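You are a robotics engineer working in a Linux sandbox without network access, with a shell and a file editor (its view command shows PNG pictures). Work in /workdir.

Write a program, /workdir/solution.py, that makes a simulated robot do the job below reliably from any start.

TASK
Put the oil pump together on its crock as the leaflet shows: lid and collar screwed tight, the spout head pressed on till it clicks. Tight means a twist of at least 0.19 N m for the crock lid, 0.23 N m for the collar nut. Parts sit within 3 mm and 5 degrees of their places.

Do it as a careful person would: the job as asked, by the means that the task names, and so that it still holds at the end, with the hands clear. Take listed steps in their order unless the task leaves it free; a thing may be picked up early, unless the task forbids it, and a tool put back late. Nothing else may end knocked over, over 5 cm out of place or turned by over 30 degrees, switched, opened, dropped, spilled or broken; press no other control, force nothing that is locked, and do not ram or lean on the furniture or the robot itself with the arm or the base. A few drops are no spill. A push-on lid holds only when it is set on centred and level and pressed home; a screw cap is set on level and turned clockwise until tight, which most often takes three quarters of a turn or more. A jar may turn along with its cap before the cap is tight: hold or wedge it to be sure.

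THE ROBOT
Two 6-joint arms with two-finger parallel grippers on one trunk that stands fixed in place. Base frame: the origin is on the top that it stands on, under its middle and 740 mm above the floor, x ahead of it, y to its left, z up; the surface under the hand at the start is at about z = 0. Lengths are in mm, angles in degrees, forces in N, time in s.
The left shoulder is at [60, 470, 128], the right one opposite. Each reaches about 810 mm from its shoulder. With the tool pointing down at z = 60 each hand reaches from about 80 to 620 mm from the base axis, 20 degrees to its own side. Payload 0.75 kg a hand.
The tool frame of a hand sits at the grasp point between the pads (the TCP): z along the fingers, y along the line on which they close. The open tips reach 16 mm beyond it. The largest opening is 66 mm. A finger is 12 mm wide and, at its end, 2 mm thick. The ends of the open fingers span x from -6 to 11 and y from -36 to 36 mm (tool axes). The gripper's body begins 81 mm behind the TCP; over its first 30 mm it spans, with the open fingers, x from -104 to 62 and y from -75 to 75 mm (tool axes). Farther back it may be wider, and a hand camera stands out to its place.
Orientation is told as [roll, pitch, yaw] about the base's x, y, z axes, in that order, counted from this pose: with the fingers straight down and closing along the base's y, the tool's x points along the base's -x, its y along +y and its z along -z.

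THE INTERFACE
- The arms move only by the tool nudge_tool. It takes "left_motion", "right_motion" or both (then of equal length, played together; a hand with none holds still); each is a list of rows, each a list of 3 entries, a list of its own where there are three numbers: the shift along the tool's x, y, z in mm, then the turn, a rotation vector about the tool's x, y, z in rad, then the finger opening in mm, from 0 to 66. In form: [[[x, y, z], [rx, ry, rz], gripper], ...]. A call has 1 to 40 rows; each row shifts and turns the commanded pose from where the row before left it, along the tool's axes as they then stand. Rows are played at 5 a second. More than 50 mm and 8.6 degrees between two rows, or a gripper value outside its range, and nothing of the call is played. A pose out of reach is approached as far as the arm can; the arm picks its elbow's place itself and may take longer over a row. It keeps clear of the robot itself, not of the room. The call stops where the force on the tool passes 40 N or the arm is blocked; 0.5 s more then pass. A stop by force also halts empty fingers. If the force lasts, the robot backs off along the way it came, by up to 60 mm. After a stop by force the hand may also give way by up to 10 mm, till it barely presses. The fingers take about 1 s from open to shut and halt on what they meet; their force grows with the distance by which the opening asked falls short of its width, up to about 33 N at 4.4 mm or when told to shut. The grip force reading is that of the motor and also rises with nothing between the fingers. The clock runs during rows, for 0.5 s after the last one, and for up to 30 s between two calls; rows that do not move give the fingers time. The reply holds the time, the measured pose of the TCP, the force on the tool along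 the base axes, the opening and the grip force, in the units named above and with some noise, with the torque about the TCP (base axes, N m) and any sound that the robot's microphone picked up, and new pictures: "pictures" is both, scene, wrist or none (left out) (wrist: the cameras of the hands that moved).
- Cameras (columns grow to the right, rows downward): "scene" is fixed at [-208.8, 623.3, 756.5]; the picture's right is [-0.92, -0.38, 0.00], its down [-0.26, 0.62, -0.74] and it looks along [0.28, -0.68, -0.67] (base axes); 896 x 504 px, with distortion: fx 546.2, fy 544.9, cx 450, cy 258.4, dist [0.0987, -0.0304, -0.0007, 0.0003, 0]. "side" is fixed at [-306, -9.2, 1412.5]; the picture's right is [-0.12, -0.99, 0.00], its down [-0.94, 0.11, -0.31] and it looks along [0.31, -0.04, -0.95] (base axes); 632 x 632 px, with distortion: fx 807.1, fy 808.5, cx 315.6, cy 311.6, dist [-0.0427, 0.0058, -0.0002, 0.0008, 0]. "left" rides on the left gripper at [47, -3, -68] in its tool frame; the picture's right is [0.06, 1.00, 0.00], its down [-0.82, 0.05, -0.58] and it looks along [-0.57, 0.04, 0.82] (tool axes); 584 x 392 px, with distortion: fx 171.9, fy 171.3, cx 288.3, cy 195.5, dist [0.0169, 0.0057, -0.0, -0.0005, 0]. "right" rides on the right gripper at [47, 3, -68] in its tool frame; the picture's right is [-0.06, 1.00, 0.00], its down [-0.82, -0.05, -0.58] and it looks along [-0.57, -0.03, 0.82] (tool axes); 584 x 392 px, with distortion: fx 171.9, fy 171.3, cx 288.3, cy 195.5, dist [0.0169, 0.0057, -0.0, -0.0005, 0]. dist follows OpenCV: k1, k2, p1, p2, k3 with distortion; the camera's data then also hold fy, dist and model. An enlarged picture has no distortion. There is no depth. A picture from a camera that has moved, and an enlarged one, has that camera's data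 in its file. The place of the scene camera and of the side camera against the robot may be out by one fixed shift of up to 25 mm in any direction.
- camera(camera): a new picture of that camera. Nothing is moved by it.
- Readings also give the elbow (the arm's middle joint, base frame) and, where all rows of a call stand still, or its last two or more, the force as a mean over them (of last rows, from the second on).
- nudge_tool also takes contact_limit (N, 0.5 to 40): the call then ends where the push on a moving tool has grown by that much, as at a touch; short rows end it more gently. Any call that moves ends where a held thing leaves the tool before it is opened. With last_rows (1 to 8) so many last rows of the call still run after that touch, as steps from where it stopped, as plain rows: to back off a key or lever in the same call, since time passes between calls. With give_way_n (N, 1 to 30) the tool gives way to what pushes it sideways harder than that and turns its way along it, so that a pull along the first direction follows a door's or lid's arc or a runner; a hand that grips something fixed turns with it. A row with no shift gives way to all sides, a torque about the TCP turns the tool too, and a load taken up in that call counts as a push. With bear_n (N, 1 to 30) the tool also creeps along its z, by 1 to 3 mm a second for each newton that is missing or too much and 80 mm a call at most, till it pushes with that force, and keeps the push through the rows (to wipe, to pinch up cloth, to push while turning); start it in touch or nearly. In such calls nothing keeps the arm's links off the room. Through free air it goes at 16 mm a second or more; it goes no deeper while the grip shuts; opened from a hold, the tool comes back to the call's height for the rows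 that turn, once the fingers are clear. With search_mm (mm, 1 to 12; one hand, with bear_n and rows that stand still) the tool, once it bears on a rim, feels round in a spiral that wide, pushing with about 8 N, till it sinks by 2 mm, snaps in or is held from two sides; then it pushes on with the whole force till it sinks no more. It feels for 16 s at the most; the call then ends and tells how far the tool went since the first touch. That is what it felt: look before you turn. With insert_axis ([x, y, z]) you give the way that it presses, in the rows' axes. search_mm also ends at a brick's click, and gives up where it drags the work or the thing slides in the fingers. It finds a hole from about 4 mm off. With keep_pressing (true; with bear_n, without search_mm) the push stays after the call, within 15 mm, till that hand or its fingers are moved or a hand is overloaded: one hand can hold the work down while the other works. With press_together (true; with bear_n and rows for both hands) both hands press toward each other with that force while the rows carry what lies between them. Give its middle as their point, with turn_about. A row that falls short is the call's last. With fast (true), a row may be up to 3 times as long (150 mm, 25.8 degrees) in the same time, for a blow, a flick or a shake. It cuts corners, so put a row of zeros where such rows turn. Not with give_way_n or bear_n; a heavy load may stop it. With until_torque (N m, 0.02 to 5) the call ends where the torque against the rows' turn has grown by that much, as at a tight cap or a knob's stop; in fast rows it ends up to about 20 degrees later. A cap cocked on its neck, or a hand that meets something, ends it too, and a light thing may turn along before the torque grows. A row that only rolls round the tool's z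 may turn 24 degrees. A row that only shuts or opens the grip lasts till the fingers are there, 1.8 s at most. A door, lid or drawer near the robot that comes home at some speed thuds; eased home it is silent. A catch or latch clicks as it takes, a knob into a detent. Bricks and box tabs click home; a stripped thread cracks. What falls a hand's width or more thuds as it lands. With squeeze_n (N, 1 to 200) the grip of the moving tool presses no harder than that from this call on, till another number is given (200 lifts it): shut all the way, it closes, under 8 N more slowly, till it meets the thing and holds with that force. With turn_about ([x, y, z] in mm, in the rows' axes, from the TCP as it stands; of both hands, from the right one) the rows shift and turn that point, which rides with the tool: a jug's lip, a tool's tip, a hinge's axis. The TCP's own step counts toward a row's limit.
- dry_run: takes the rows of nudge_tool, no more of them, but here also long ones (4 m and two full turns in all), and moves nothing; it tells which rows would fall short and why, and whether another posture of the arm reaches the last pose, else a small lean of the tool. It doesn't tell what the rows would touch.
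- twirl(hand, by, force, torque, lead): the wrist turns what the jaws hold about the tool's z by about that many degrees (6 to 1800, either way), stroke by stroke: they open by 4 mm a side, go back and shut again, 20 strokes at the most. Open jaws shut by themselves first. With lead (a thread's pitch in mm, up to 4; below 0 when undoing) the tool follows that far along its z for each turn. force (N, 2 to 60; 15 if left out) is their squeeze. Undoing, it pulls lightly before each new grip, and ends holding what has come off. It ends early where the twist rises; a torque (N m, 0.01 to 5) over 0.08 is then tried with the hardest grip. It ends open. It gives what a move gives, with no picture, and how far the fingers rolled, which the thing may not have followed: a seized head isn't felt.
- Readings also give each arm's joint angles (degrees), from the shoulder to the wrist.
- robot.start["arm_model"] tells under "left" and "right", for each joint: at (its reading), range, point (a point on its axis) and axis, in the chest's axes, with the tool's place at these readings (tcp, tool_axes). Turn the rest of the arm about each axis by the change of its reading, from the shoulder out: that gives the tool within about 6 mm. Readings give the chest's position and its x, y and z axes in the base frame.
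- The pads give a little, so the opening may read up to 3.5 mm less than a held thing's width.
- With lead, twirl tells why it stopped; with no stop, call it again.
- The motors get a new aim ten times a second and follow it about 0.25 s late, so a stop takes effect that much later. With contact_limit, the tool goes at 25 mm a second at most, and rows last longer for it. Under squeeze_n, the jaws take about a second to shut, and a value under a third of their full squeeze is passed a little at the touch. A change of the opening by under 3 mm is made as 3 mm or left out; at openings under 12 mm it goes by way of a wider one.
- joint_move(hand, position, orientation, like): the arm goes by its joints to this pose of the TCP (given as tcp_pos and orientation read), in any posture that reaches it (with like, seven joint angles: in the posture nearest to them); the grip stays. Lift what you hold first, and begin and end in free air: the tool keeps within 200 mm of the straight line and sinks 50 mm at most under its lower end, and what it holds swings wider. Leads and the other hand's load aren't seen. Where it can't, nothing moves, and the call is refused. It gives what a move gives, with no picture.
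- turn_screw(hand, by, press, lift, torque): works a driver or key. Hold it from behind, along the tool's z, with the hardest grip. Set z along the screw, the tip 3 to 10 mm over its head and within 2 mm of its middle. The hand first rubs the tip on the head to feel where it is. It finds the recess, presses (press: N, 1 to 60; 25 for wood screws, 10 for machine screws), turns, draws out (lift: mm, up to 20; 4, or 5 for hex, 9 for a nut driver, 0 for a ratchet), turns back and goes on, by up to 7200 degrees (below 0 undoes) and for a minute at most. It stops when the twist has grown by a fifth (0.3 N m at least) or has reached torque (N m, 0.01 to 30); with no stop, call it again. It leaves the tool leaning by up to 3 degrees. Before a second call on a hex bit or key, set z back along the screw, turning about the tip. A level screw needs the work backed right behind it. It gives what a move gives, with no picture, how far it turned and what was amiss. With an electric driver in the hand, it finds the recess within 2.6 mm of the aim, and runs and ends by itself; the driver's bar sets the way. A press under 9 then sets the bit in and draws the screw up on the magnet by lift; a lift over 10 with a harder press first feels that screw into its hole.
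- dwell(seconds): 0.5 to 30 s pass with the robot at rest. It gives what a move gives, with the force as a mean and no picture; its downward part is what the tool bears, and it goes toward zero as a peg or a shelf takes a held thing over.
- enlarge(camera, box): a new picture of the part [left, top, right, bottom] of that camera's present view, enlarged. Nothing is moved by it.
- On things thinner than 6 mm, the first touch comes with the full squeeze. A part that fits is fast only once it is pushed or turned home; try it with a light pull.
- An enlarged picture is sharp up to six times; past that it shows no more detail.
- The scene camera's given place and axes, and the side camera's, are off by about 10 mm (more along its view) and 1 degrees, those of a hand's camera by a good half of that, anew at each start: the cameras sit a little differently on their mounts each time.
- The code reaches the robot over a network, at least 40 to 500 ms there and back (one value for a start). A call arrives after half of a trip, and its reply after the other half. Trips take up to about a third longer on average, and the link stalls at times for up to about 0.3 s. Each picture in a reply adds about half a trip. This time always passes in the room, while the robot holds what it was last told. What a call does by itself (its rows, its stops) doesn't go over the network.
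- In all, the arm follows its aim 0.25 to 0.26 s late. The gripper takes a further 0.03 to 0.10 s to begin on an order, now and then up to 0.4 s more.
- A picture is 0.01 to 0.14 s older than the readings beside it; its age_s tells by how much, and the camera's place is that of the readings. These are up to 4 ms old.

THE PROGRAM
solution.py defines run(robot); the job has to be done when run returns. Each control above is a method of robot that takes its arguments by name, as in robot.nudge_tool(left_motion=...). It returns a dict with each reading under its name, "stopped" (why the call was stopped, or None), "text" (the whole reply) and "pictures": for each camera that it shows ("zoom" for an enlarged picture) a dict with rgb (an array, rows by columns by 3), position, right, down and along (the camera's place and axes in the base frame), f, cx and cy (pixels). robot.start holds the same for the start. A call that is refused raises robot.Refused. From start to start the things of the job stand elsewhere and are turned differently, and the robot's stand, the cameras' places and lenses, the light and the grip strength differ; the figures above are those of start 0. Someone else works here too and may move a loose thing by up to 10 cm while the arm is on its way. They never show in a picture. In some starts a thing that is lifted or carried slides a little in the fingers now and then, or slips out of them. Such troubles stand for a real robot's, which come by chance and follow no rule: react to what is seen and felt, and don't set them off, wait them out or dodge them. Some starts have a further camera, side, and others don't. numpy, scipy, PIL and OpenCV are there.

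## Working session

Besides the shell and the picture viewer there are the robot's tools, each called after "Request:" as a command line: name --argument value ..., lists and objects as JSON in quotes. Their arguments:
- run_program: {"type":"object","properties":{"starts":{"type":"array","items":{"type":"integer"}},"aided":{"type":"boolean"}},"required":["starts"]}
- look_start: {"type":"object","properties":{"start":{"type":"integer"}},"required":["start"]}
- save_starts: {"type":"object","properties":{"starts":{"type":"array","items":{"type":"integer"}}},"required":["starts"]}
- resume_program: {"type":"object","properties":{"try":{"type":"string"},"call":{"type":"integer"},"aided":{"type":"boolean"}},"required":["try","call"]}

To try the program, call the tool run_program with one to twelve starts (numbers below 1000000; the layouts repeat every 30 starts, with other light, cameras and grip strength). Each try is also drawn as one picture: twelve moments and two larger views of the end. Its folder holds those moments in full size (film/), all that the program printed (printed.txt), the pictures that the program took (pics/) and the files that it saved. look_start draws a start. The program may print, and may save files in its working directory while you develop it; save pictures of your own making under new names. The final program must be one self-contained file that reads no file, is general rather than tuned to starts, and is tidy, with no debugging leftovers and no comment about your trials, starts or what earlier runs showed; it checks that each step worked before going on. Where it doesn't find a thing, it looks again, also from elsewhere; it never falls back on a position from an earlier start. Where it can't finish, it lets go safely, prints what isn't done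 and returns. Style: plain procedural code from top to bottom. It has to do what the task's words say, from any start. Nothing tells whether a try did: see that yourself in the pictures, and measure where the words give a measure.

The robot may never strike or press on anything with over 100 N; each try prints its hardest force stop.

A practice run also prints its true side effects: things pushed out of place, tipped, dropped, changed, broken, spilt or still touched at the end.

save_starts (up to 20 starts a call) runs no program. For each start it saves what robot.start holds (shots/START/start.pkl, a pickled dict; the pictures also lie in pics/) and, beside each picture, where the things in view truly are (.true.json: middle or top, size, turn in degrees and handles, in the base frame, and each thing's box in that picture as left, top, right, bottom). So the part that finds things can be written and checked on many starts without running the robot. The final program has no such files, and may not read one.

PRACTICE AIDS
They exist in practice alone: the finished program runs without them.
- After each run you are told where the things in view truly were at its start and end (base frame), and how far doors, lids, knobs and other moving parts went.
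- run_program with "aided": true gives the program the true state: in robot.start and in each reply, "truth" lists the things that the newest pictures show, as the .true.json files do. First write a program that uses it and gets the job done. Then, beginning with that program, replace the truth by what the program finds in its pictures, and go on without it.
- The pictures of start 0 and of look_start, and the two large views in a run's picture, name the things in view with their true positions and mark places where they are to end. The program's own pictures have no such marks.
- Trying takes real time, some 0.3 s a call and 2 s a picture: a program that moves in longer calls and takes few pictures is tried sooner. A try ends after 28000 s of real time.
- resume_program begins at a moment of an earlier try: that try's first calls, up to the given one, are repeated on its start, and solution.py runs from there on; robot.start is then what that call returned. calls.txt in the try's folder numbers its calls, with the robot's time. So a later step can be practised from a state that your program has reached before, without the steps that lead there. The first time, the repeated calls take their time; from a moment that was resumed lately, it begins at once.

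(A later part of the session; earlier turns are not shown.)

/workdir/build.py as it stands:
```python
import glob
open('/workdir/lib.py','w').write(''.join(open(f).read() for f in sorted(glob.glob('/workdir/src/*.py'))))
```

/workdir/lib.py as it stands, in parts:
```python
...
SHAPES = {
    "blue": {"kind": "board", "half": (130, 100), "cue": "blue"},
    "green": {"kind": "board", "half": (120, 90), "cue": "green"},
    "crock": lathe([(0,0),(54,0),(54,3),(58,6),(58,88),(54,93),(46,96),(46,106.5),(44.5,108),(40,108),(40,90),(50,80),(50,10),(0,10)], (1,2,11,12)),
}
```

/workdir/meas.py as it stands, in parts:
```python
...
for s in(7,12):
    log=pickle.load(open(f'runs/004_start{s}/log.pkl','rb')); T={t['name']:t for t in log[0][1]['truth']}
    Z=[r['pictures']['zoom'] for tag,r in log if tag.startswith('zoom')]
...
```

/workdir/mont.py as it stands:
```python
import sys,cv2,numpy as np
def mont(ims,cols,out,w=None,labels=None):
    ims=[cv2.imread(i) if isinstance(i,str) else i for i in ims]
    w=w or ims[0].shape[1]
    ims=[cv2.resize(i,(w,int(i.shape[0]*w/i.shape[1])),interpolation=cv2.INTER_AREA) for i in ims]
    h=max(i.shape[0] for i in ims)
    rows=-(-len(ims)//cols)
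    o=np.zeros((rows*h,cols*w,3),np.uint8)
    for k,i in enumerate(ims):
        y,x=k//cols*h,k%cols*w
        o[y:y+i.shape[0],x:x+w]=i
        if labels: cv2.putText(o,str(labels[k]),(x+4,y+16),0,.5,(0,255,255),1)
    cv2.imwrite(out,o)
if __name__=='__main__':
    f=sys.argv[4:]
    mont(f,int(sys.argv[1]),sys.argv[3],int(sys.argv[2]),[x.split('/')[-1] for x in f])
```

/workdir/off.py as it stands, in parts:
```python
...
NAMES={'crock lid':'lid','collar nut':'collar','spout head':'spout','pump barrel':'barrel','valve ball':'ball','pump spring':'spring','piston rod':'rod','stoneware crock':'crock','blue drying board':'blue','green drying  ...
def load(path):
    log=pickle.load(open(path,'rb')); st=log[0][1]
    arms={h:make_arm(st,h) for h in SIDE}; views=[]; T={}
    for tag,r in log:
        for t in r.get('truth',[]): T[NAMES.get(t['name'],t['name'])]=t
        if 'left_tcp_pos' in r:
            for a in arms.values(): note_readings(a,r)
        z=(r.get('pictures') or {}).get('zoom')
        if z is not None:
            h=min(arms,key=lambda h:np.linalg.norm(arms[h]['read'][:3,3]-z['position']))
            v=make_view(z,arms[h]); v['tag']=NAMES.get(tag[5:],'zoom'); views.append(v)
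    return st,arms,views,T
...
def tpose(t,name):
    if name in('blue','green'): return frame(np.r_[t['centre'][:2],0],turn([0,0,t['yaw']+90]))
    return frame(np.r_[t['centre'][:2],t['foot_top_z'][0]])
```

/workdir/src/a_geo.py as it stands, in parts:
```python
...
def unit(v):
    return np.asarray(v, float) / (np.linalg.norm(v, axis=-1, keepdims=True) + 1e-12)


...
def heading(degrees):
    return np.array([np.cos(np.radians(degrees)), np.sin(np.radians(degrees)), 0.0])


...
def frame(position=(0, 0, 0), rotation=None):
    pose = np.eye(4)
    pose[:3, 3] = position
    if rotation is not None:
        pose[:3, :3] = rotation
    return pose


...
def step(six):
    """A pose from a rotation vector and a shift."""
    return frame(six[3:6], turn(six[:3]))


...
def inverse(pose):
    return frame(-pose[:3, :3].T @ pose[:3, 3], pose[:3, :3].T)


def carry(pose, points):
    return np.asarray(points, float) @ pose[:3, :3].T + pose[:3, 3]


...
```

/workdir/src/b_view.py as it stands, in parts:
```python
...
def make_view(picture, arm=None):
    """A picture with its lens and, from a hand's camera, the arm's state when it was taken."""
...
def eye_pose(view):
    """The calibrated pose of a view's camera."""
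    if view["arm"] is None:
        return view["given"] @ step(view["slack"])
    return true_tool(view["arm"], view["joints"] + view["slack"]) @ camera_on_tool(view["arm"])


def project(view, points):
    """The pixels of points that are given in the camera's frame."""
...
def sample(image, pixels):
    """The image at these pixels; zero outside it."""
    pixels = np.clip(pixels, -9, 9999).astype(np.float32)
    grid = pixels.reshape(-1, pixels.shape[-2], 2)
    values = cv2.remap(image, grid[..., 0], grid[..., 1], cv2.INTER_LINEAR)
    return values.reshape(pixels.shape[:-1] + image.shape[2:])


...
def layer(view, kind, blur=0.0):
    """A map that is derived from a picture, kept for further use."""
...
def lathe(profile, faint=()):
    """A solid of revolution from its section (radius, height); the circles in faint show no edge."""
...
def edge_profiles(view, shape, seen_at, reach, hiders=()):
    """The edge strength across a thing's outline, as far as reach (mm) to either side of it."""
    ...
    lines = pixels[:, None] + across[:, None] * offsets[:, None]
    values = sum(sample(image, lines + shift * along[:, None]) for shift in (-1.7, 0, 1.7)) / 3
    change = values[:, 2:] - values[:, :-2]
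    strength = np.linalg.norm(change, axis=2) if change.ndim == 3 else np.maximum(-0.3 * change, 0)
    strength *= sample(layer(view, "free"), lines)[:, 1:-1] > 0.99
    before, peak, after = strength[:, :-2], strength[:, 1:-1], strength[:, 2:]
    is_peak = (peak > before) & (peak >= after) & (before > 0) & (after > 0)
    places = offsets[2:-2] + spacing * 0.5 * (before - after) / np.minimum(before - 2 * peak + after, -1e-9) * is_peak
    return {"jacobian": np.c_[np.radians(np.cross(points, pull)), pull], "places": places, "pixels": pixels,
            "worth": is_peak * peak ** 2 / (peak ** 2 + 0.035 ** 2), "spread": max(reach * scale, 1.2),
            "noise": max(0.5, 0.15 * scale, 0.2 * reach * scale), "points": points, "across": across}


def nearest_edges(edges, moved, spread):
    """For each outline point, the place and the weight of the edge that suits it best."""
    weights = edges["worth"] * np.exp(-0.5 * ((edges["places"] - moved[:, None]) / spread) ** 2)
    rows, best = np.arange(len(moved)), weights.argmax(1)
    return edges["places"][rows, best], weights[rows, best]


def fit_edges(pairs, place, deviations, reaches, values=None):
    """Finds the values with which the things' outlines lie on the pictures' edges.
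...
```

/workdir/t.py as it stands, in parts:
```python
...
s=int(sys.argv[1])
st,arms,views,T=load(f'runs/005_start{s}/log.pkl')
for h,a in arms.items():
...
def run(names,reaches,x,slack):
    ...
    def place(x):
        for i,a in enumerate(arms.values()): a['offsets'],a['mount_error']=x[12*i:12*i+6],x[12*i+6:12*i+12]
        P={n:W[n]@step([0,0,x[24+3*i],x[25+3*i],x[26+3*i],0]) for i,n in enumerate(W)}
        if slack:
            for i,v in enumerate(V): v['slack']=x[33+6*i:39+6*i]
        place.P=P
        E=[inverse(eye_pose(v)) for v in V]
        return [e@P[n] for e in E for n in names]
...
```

View /workdir/v/a.png

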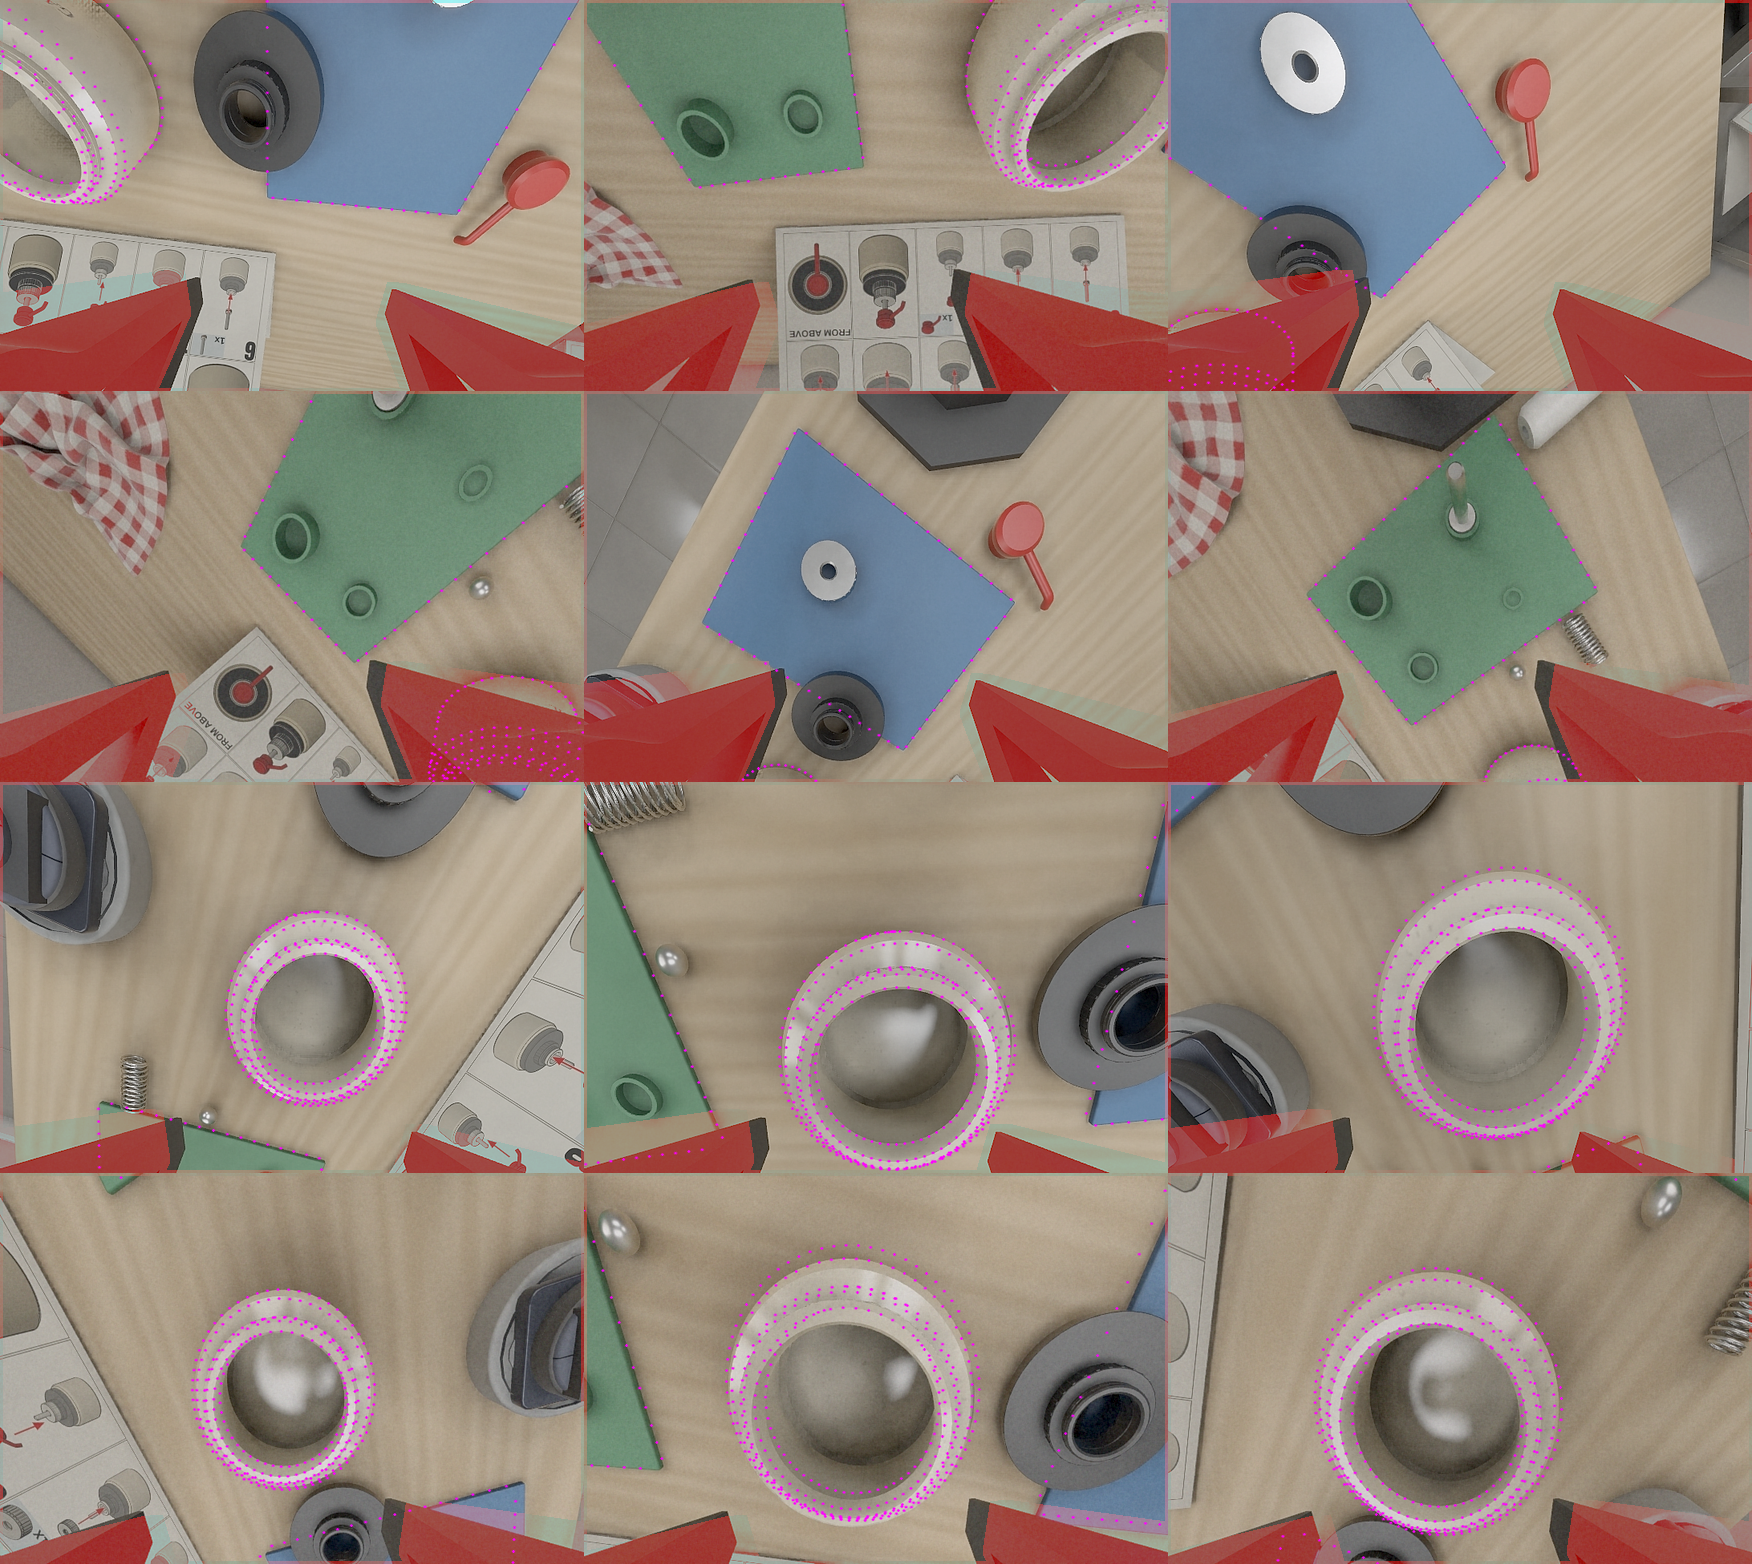

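```bash
cd /workdir; cat >> off.py <<'E'
def free_fit(v,items,reaches,sd=(1,1,1,4,4,4),about=None):
    """free correction of one view against known things; returns camera pose"""
    E=v.get('E',eye_pose(v)); c=frame(about) if about is not None else frame(E[:3,3]+200*E[:3,2])
    def place(x):
        place.E=c@step(x)@inverse(c)@E; e=inverse(place.E); return [e@p for s,p in items]
    x,sup=fit_edges([(v,s,()) for s,p in items],place,sd,reaches)
    v['E']=place.E; return x,sup
def pin(v):
    w=dict(v); w['maps']=dict(v['maps']); w['maps'][('free',0.0)]=layer(v,'free'); w['arm']=None; w['given']=v.get('E',eye_pose(v)); w['slack']=np.zeros(6); return w
def rzmap(items,shape,rr,zz):
    acc=np.zeros((len(zz),len(rr)));cnt=acc+1e-6
    a=np.linspace(0,2*np.pi,72,endpoint=False);c,s=np.cos(a),np.sin(a)
    for v,pose in items:
        A=inverse(v['E'])@pose; eye=inverse(A)[:3,3]; img=layer(v,'log',.8); fr=layer(v,'free')
        Rr,Z=np.meshgrid(rr,zz); P=np.stack([Rr[...,None]*c,Rr[...,None]*s,Z[...,None]+0*c],-1)
        u=project(v,carry(A,P)); t=unit(project(v,carry(A,P+.1*np.c_[-s,c,0*c]))-u); n=np.stack([-t[...,1],t[...,0]],-1)
        g=np.linalg.norm(sample(img,u+.5*n)-sample(img,u-.5*n),axis=-1); ok=sample(fr,u)>.99
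        acc+=(g**2/(g**2+.04**2)*ok).sum(-1); cnt+=ok.sum(-1)
    return acc/cnt
def rzshow(m,shape,rr,zz,k):
    im=cv2.applyColorMap((255*np.clip((m-np.percentile(m,5))/(m.max()-np.percentile(m,5)),0,1)).astype(np.uint8),cv2.COLORMAP_INFERNO)
    d=rr[1]-rr[0]; im=cv2.resize(im,None,fx=k*d,fy=k*d,interpolation=cv2.INTER_LINEAR)[::-1].copy()
    f=lambda r,z:(int((r-rr[0]+d/2)*k),int((zz[-1]+d/2-z)*k))
    pr=shape['profile']
    for p,q in zip(pr[:-1],pr[1:]): cv2.line(im,f(*p),f(*q),(0,255,0),1)
    for r in range(int(rr[0]),int(rr[-1])+1):
        if r%5==0: cv2.putText(im,str(r),(f(r,0)[0]-8,im.shape[0]-10),0,.4,(255,255,255)); cv2.line(im,(f(r,0)[0],im.shape[0]-7),(f(r,0)[0],im.shape[0]),(255,255,255))
    for z in range(int(zz[0]),int(zz[-1])+1):
        if z%5==0: cv2.putText(im,str(z),(8,f(0,z)[1]+4),0,.4,(255,255,255)); cv2.line(im,(0,f(0,z)[1]),(7,f(0,z)[1]),(255,255,255))
    return im
def refit_profile(items,shape,fixed,reach=1.0,prior=.5):
    """joint fit of poses and profile; items (view,pose); fixed: list of (vertex,0|1)"""
    pr=shape['profile'].copy(); n=len(pr); S=np.eye(2*n)/prior**2; b=np.zeros(2*n); rec=[]
    for i,j in fixed: S[2*i+j,2*i+j]+=1e9
    cnt=np.zeros((n,2))
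    for v,pose in items:
        e=edge_profiles(v,shape,inverse(v['E'])@pose,reach)
        if e is None: continue
        d,w=nearest_edges(e,np.zeros(len(e['points'])),e['spread']*.6); w0=w.copy(); w=w/e['noise']**2
        P=e['points']; r=np.hypot(P[:,0],P[:,1]); J=e['jacobian']; Jr=(J[:,3]*P[:,0]+J[:,4]*P[:,1])/r; Jz=J[:,5]
        B=np.zeros((len(P),2*n))
        for k in range(len(P)):
            q=np.array([r[k],P[k,2]]); dv=np.linalg.norm(pr-q,axis=1)
            if dv.min()<1e-4: i=dv.argmin(); B[k,2*i:2*i+2]=Jr[k],Jz[k]; cnt[i]+=w0[k],1
            else:
                sg=pr[1:]-pr[:-1]; t=np.clip(((q-pr[:-1])*sg).sum(1)/(sg*sg).sum(1),0,1); i=np.linalg.norm(pr[:-1]+t[:,None]*sg-q,axis=1).argmin()
                B[k,2*i]=Jr[k]*(1-t[i]);B[k,2*i+2]=Jr[k]*t[i]
        H=(J.T*w)@J+np.diag(1/np.array([.15,.15,.01,1,1,1])**2); C=(J.T*w)@B; g=(J.T*w)@d; Hi=np.linalg.inv(H)
        S+=(B.T*w)@B-C.T@Hi@C; b+=(B.T*w)@d-C.T@Hi@g; rec.append((v,pose,Hi,C,g))
    x=np.linalg.solve(S,b)
    for v,pose,Hi,C,g in rec: v['E']=pose@inverse(step(Hi@(g-C@x)))@inverse(pose)@v['E']
    return lathe(pr+x.reshape(-1,2),shape['faint']),cnt[:,0]/np.maximum(cnt[:,1],1)
E
cat > t2.py <<'E'
from off import *
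items=[]
sh=lathe([(0,0),(54,0),(54,3),(58,6),(58,88),(54,93),(46,96),(46,106.5),(44.5,108),(40,108),(40,90),(50,80),(50,10),(0,10)], (1,2,3,5,6,7,10,11,12))
ALL={}
for s in(1,6,15,17):
    st,arms,views,T=load(f'runs/005_start{s}/log.pkl')
    V=[v for v in views if v['tag']=='zoom' and v['focal'][0]<420]
    W={n:tpose(T[n],n) for n in('blue','green','crock')}
    pairs=[(v,SHAPES[n],()) for v in V for n in ('blue','green')]
    def place(x):
        for i,a in enumerate(arms.values()): a['offsets'],a['mount_error']=x[12*i:12*i+6],x[12*i+6:12*i+12]
        return [inverse(eye_pose(v))@W[n] for v in V for n in ('blue','green')]
    x,sup=fit_edges(pairs,place,np.tile(np.r_[.5,.7,.7,2.5,1.5,2.5,[.5]*3,[5]*3],2),[30,20,12,8,5,3,2,1])
    print(s,x)
    for v in V:
        x,sup=free_fit(v,[(SHAPES[n],W[n]) for n in ('blue','green')],[5,3,2,1,.7],(.3,.3,.3,2,2,2))
        e=edge_profiles(v,sh,inverse(v['E'])@W['crock'],1)
        if e is not None and len(e['points'])>150:
            w=pin(v); x,sup=free_fit(w,[(sh,W['crock'])],[4,3,2,1],(.1,.1,.1,2,2,2),W['crock'][:3,3]+[0,0,100]); items.append((w,W['crock']))
    ALL[s]=(arms,views,T)
for s in(7,12):
    log=pickle.load(open(f'runs/004_start{s}/log.pkl','rb')); T={NAMES.get(t['name']):t for t in log[0][1]['truth']}
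    v=make_view(log[0][1]['pictures']['scene']); x,sup=free_fit(v,[(SHAPES[n],tpose(T[n],n)) for n in('blue','green')],[30,20,12,8,5,3,2,1],(1,1,1,20,20,20),[167,0,0]); print(x,sup)
    w=make_view(log[-1][1]['pictures']['zoom']); w['E']=v['E']; P=tpose(T['crock'],'crock')
    print(free_fit(w,[(sh,P)],[4,3,2,1],(.1,.1,.1,2,2,2),P[:3,3])); items+= [(w,P)]*5
    ALL[s]=v['E']
pickle.dump((ALL,items),open('all.pkl','wb'))
rr,zz=np.arange(30,64,.25),np.arange(75,114,.25)
cv2.imwrite('v/a.png',rzshow(rzmap(items,sh,rr,zz),sh,rr,zz,20))
E
python3 t2.py
```

```text
1 [-0.14 -0.45 -0.4   2.82 -0.75  3.53  0.62 -0.28 -0.35 -1.98  3.17 -3.99  0.13  0.76 -0.96 -1.65  0.92  2.94 -0.69 -0.    0.13  0.97  3.52 -1.21]
6 [ -0.27  -0.    -0.09   1.66  -1.31   4.07   0.34  -0.16  -0.27  -3.62  -0.48 -10.61   1.69   0.21  -0.72  -3.52  -0.57  -1.22   0.21  -0.11  -0.2    6.06   2.23  -4.43]
15 [-0.78  0.86 -0.78  1.22  0.98 -2.49 -0.78  0.23  0.29 -0.43 -0.06  5.41 -0.16  0.59 -0.54 -2.04  1.48 -2.83 -0.48  0.55  0.3  -5.58 -2.99 -2.89]
17 [ 0.15 -0.12 -0.36  1.28 -1.01 -2.89 -0.29  0.01  0.21 -6.16  1.75 -1.13 -0.08  0.59 -0.49 -2.28  1.2   1.43 -0.65 -0.53 -0.29 -0.69 -4.2  -3.35]
[  0.34  -0.3    0.   -22.13 -18.44   4.55] [[ 0.52 66.  ]
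 [ 0.64 71.  ]]
(array([ 0.27,  0.04, -0.  ,  0.73,  0.71, -0.01]), array([[  0.48, 639.  ]]))
[-0.64  0.82 -0.6   5.89 -1.65 -5.51] [[ 0.73 73.  ]
 [ 0.51 60.  ]]
(array([-0.16, -0.08,  0.  , -0.67,  0.9 ,  1.89]), array([[  0.63, 667.  ]]))
```

View /workdir/v/a.png

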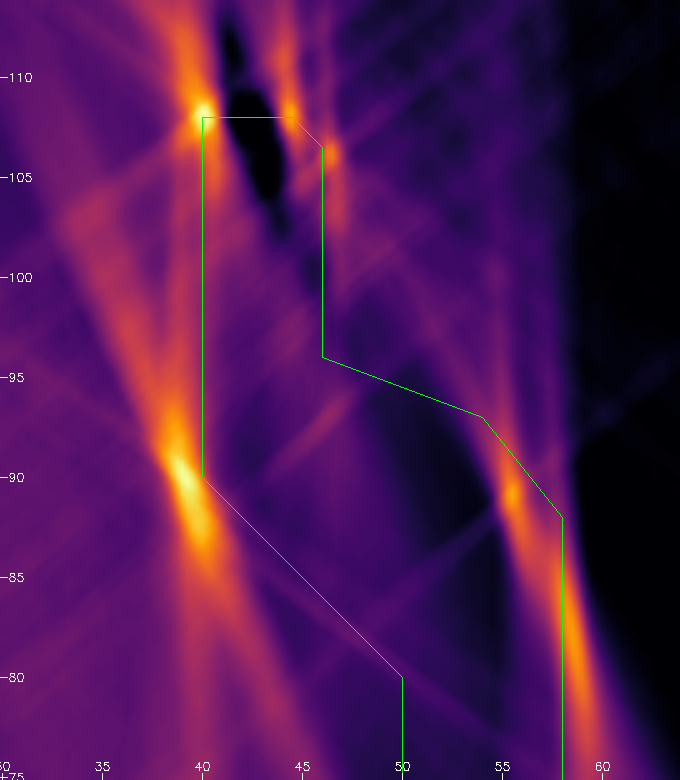

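```bash
cd /workdir; cat > t3.py <<'E'
from off import *
ALL,items=pickle.load(open('all.pkl','rb'))
sh=lathe([(0,0),(54,0),(54,3),(58,6),(58,82),(55.3,89),(46.3,93),(46.3,106),(44.4,108),(40,108),(39.5,89.5),(50,80),(50,10),(0,10)], (1,2,11,12))
for w,P in items: free_fit(w,[(sh,P)],[3,2,1],(.1,.1,.1,2,2,2),P[:3,3]+[0,0,100])
for it in range(8): sh,c=refit_profile(items,sh,[(3,0),(4,0),(8,1),(9,1),(0,0),(13,0)],1 if it<4 else .6)
print('crock',np.c_[sh['profile'],c].round(2).tolist())
ims=[]
PR={'lid':([(47,0),(51,0),(51,14.5),(50,16),(27,16),(27,32),(21,32),(21,45),(20,46),(17,46),(17,36),(17,12),(47,12)],(0,11,12),[(1,0),(1,1),(8,1),(9,1)]),
'collar':([(21,0),(25.3,0),(25.3,19),(24.8,22.5),(8,22.5),(6.7,21),(6.7,18),(21,18)],(0,7),[(1,0),(1,1),(3,1),(4,1)]),
'barrel':([(0,0),(12,0),(15,4),(15,113),(20,113),(20,120),(14.5,120),(13,117),(13,10),(0,10)],(8,),[(1,1),(5,0),(4,0),(5,1),(6,1)]),
'spout':([(0,0),(18,0),(18,12),(22,18),(22,29),(18,33),(0,33)],(),[(1,1),(4,0),(5,1)]),
'rod':([(0,0),(12,0),(12,13),(6,13),(6,94),(5,95),(0,95)],(1,),[(1,0),(2,0),(5,1)])}
names=['barrel','ball','spring','rod','lid','collar','spout','crock']
for n,(pr,faint,fixed) in PR.items():
    sh=lathe(pr,faint); items=[]
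    for s in(1,6,15,17):
        arms,views,T=ALL[s]
        if T[n]['tilt']: continue
        P=tpose(T[n],n)
        if n=='spout': P=P@frame(-30*heading(T[n]['yaw']-90)*0)
        for v in views:
            if v['tag']==n or 'E' in v:
                w=pin(v); w['E']=w['given']; e=edge_profiles(w,sh,inverse(w['E'])@P,1)
                if e is None or not (0<project(w,carry(inverse(w['E']),P[:3,3]+[0,0,10]))[1]<300): continue
                x,sup=free_fit(w,[(sh,P)],[5,4,3,2,1] if v['tag']==n else [3,2,1],(.1,.1,.1,2,2,1),P[:3,3])
                if sup[0,0]>.35: items+=[(w,P)]*(2 if v['tag']==n else 1)
                if v['tag']==n: print(n,s,x[3:],sup[0])
    for s in(7,12):
        log=pickle.load(open(f'runs/004_start{s}/log.pkl','rb')); T={NAMES.get(t['name']):t for t in log[0][1]['truth']}
        if T[n]['tilt']: continue
        w=make_view(log[3+names.index(n)][1]['pictures']['zoom']); w['E']=ALL[s]; P=tpose(T[n],n)
        x,sup=free_fit(w,[(sh,P)],[4,3,2,1],(.1,.1,.1,2,2,2),P[:3,3]); items+= [(w,P)]*3
    for it in range(8): sh,c=refit_profile(items,sh,fixed,1 if it<4 else .6)
    print(n,len(items),np.c_[sh['profile'],c].round(2).tolist())
    pr=sh['profile']; rr=np.arange(2,pr[:,0].max()+4,.25); zz=np.arange(max(-3,pr[:,1].max()-50),pr[:,1].max()+4,.25)
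    ims.append(rzshow(rzmap(items,sh,rr,zz),sh,rr,zz,12))
H=max(i.shape[0] for i in ims)
cv2.imwrite('v/a.png',np.hstack([np.pad(i,((0,H-i.shape[0]),(0,4),(0,0))) for i in ims]))
E
python3 t3.py
```

```text
crock [[0.0, 0.0, 0.0], [54.0, 0.0, 0.0], [54.0, 3.0, 0.0], [58.0, 5.05, 0.54], [58.0, 81.97, 0.52], [55.16, 89.21, 0.53], [45.75, 92.77, 0.38], [46.17, 106.02, 0.48], [44.22, 108.0, 0.52], [39.95, 108.0, 0.53], [39.04, 89.54, 0.68], [50.0, 80.0, 0.0], [50.0, 10.0, 0.0], [0.0, 10.0, 0.0]]
lid 1 [-1.77  2.59 -4.29] [  0.7 697. ]
lid 1 [-1.63  1.65 -3.63] [  0.64 603.  ]
lid 15 [-0.52  0.49 -3.34] [  0.7 738. ]
lid 15 [-1.01  1.08 -3.57] [  0.72 636.  ]
lid 17 [-1.62  2.29 -3.83] [  0.72 705.  ]
lid 17 [-1.6   1.97 -3.25] [  0.75 612.  ]
lid 38 [[47.0, 0.0, 0.0], [51.0, 0.0, 0.61], [51.54, 14.36, 0.67], [50.95, 17.33, 0.83], [27.24, 18.07, 0.75], [26.84, 33.04, 0.6], [20.41, 32.3, 0.65], [20.59, 44.9, 0.64], [19.61, 46.0, 0.67], [17.41, 46.0, 0.71], [17.78, 35.95, 0.37], [17.0, 12.0, 0.0], [47.0, 12.0, 0.0]]Traceback (most recent call last):
  File "/workdir/t3.py", line 36, in <module>
    ims.append(rzshow(rzmap(items,sh,rr,zz),sh,rr,zz,12))
                      ~~~~~^^^^^^^^^^^^^^^^
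  File "/workdir/off.py", line 48, in rzmap
    g=np.linalg.norm(sample(img,u+.5*n)-sample(img,u-.5*n),axis=-1); ok=sample(fr,u)>.99
                     ~~~~~~^^^^^^^^^^^^
  File "/workdir/lib.py", line 198, in sample
    values = cv2.remap(image, grid[..., 0], grid[..., 1], cv2.INTER_LINEAR)
cv2.error: OpenCV(4.12.0) /io/opencv/modules/imgproc/src/imgwarp.cpp:1713: error: (-215:Assertion failed) dst.cols < SHRT_MAX && dst.rows < SHRT_MAX && src.cols < SHRT_MAX && src.rows < SHRT_MAX in function 'remap'
```

View /workdir/v/a.png

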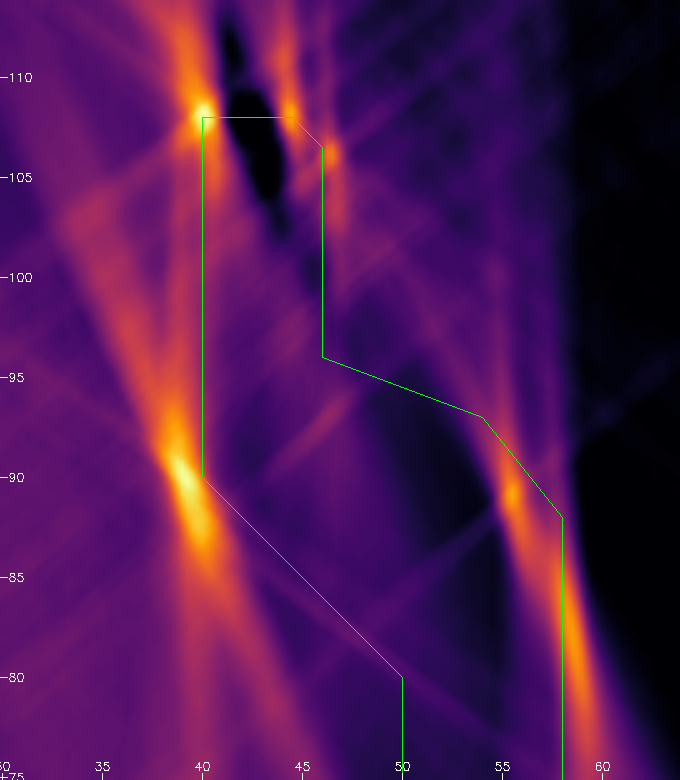

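```bash
cd /workdir && ls -la . src runs && cat src/a_geo.py
```

```text
.:
total 997680
drwxr-xr-x  9 agent agent       4096 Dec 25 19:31 .
drwxr-xr-x 22 root  root        4096 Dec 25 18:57 ..
drwxr-xr-x  2 agent agent       4096 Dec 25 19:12 __pycache__
-rw-r--r--  1 agent agent 1021118887 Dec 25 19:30 all.pkl
-rw-r--r--  1 agent agent        119 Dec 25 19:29 build.py
-rw-r--r--  1 agent agent       1375 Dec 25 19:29 cal6.pkl
-rw-r--r--  1 agent agent       3919 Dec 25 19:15 camfit.py
-rw-r--r--  1 agent agent     184326 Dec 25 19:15 camfit1.pkl
-rw-r--r--  1 agent agent     184321 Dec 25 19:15 camfit3.pkl
-rw-r--r--  1 agent agent       2570 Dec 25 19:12 dev.py
-rw-r--r--  1 agent agent       4070 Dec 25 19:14 fitlab.py
-rw-r--r--  1 agent agent       2486 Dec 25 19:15 kinfit.py
-rw-r--r--  1 agent agent      18298 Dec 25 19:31 lib.py
-rw-r--r--  1 agent agent       1832 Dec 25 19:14 meas.py
-rw-r--r--  1 agent agent        697 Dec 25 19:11 mont.py
-rw-r--r--  1 agent agent       5339 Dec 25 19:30 off.py
drwxr-xr-x  2 agent agent       4096 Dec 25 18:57 pics
drwxr-xr-x 11 agent agent       4096 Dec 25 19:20 runs
-rw-r--r--  1 agent agent        450 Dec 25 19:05 sheet.py
drwxr-xr-x 22 agent agent       4096 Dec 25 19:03 shots
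-rw-r--r--  1 agent agent       2072 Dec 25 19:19 solution.py
drwxr-xr-x  2 agent agent       4096 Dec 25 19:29 src
drwxr-xr-x  3 agent agent       4096 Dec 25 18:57 start0
-rw-r--r--  1 agent agent       1492 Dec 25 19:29 t.py
-rw-r--r--  1 agent agent       1842 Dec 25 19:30 t2.py
-rw-r--r--  1 agent agent       2653 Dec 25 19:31 t3.py
-rw-r--r--  1 agent agent        805 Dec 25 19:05 tab.py
drwxr-xr-x  2 agent agent       4096 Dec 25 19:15 v

runs:
total 44
drwxr-xr-x 11 agent agent 4096 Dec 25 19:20 .
drwxr-xr-x  9 agent agent 4096 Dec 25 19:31 ..
drwxr-xr-x  4 agent agent 4096 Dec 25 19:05 002_start0
drwxr-xr-x  4 agent agent 4096 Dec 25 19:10 003_start1
drwxr-xr-x  4 agent agent 4096 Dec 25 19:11 003_start3
drwxr-xr-x  4 agent agent 4096 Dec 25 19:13 004_start12
drwxr-xr-x  4 agent agent 4096 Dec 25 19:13 004_start7
drwxr-xr-x  4 agent agent 4096 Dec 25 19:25 005_start1
drwxr-xr-x  4 agent agent 4096 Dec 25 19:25 005_start15
drwxr-xr-x  4 agent agent 4096 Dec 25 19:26 005_start17
drwxr-xr-x  4 agent agent 4096 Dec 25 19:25 005_start6

src:
total 32
drwxr-xr-x 2 agent agent  4096 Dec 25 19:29 .
drwxr-xr-x 9 agent agent  4096 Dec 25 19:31 ..
-rw-r--r-- 1 agent agent  5481 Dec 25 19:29 a_geo.py
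-rw-r--r-- 1 agent agent 12269 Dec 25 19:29 b_view.py
-rw-r--r-- 1 agent agent   548 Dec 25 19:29 c_shapes.py
import cv2
import numpy as np
from scipy.spatial.transform import Rotation

UP = np.array([0.0, 0.0, 1.0])
SIDE = {"left": 1, "right": -1}
OTHER = {"left": "right", "right": "left"}


# ---------------------------------------------------------------- geometry

def unit(v):
    return np.asarray(v, float) / (np.linalg.norm(v, axis=-1, keepdims=True) + 1e-12)


def angle(a, b):
    return np.degrees(np.arccos(np.clip(unit(a) @ unit(b), -1, 1)))


def heading(degrees):
    return np.array([np.cos(np.radians(degrees)), np.sin(np.radians(degrees)), 0.0])


def bearing(v):
    return np.degrees(np.arctan2(v[1], v[0]))


def wrap(degrees):
    return (degrees + 180) % 360 - 180


def frame(position=(0, 0, 0), rotation=None):
    pose = np.eye(4)
    pose[:3, 3] = position
    if rotation is not None:
        pose[:3, :3] = rotation
    return pose


def turn(vector):
    """The rotation matrix of a rotation vector in degrees."""
    return cv2.Rodrigues(np.radians(np.asarray(vector, float)))[0]


def turn_of(rotation):
    return np.degrees(Rotation.from_matrix(rotation).as_rotvec())


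def turn_onto(a, b):
    """The shortest rotation that takes direction a to direction b."""
    return turn(unit(np.cross(a, b)) * angle(a, b))


def step(six):
    """A pose from a rotation vector and a shift."""
    return frame(six[3:6], turn(six[:3]))


def step_of(pose):
    return np.r_[turn_of(pose[:3, :3]), pose[:3, 3]]


def inverse(pose):
    return frame(-pose[:3, :3].T @ pose[:3, 3], pose[:3, :3].T)


def carry(pose, points):
    return np.asarray(points, float) @ pose[:3, :3].T + pose[:3, 3]


def shifted(pose, shift):
    return frame(shift) @ pose


def pointing(z, x):
    """Axes with the given z, and with x as near to the given one as can be."""
    z = unit(z)
    y = unit(np.cross(z, x))
    return np.c_[np.cross(y, z), y, z]


def tool_down(position, yaw, lean=0.0):
    """A tool pose with the fingers down, turned by yaw; lean tips them toward the camera's side."""
    return frame(position, turn([0, 0, yaw]) @ turn([0, 180 + lean, 0]))


# ---------------------------------------------------------------- arm kinematics

def make_arm(start, hand):
    """The state of one arm: its geometry, its calibration and what it was last told."""
    model = start["arm_model"][hand]
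    points = np.array(model["point"], float)
    upper, fore = points[3] - points[1], points[5] - points[3]
    picture = start["pictures"][hand]
    arm = {"name": hand, "side": SIDE[hand], "grip": 66.0, "load": None,
           "shoulder": points[1] + start["chest position"],
           "links": np.linalg.norm([upper, fore, model["tcp"] - points[5]], axis=1),
           "crook": angle(upper, UP) * np.sign(upper[:2] @ fore[:2]) - model["at"][1],
           "limits": np.array(model["range"], float)[[0, 1, 3, 4, 5, 6]],
           "offsets": np.zeros(6), "mount_error": np.zeros(6), "bias": np.zeros(3)}
    note_readings(arm, start)
    camera = camera_pose(picture)
    arm["mount"] = frame([47.2, -2.85 * SIDE[hand], -68.1], arm["read"][:3, :3].T @ camera[:3, :3])
    arm["bias"] = arm["read"][:3, 3] - (camera @ inverse(arm["mount"]))[:3, 3]
    note_readings(arm, start)
    return arm


def note_readings(arm, reply):
    hand = arm["name"]
    rotation = Rotation.from_euler("xyz", reply[hand + "_orientation"], degrees=True).as_matrix()
    arm["read"] = frame(reply[hand + "_tcp_pos"] - arm["bias"], rotation @ turn([0, 180, 0]))
    arm["joints"] = joints_for(arm, arm["read"], np.array(reply[hand + "_joint angles"])[[0, 1, 3, 4, 5, 6]])
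    arm["width"] = reply[hand + "_gripper_width"]
    arm["force"] = np.array(reply[hand + "_force"], float)


def arm_points(arm, joints):
    """The elbow, the wrist and the tool's pose at these joint angles."""
    mirror = -arm["side"]
    upper, fore, hand = arm["links"]
    base = turn([0, 0, mirror * joints[0]])
    forearm = base @ turn([0, joints[1] + joints[2], 0])
    elbow = arm["shoulder"] + upper * (base @ turn([0, joints[1] + arm["crook"], 0]))[:, 2]
    wrist = elbow + fore * forearm[:, 2]
    tool = forearm @ turn([0, 0, mirror * joints[3]]) @ turn([0, joints[4], 0]) @ turn([0, 0, mirror * joints[5]])
    return elbow, wrist, frame(wrist + hand * tool[:, 2], tool)


def joints_for(arm, pose, near=None):
    """The joint angles for a tool pose, with the wrist bent down unless near says otherwise."""
    mirror = -arm["side"]
    upper, fore, hand = arm["links"]
    wrist = pose[:3, 3] - hand * pose[:3, 2] - arm["shoulder"]
    reach = np.linalg.norm(wrist)
    corner = np.degrees(np.arccos(np.clip([(upper ** 2 + reach ** 2 - fore ** 2) / (2 * upper * reach),
                                           (reach ** 2 - upper ** 2 - fore ** 2) / (2 * upper * fore)], -1, 1)))
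    lift = angle(wrist, UP) - corner[0] - arm["crook"]
    bend = corner[1] + arm["crook"]
    rest = (turn([0, 0, bearing(wrist)]) @ turn([0, lift + bend, 0])).T @ pose[:3, :3]
    joints = np.array([mirror * bearing(wrist), lift, bend, mirror * bearing(rest[:, 2]), angle(rest[:, 2], UP),
                       mirror * bearing([-rest[2, 0], rest[2, 1]])])
    if near is not None and abs(wrap(joints[3] - near[3])) > 90:
        joints[3:] = wrap(joints[3] + 180), -joints[4], wrap(joints[5] + 180)
    return joints


def true_tool(arm, joints=None):
    """Where the tool truly is at these readings of the joints."""
    return arm_points(arm, (arm["joints"] if joints is None else joints) + arm["offsets"])[2]
```

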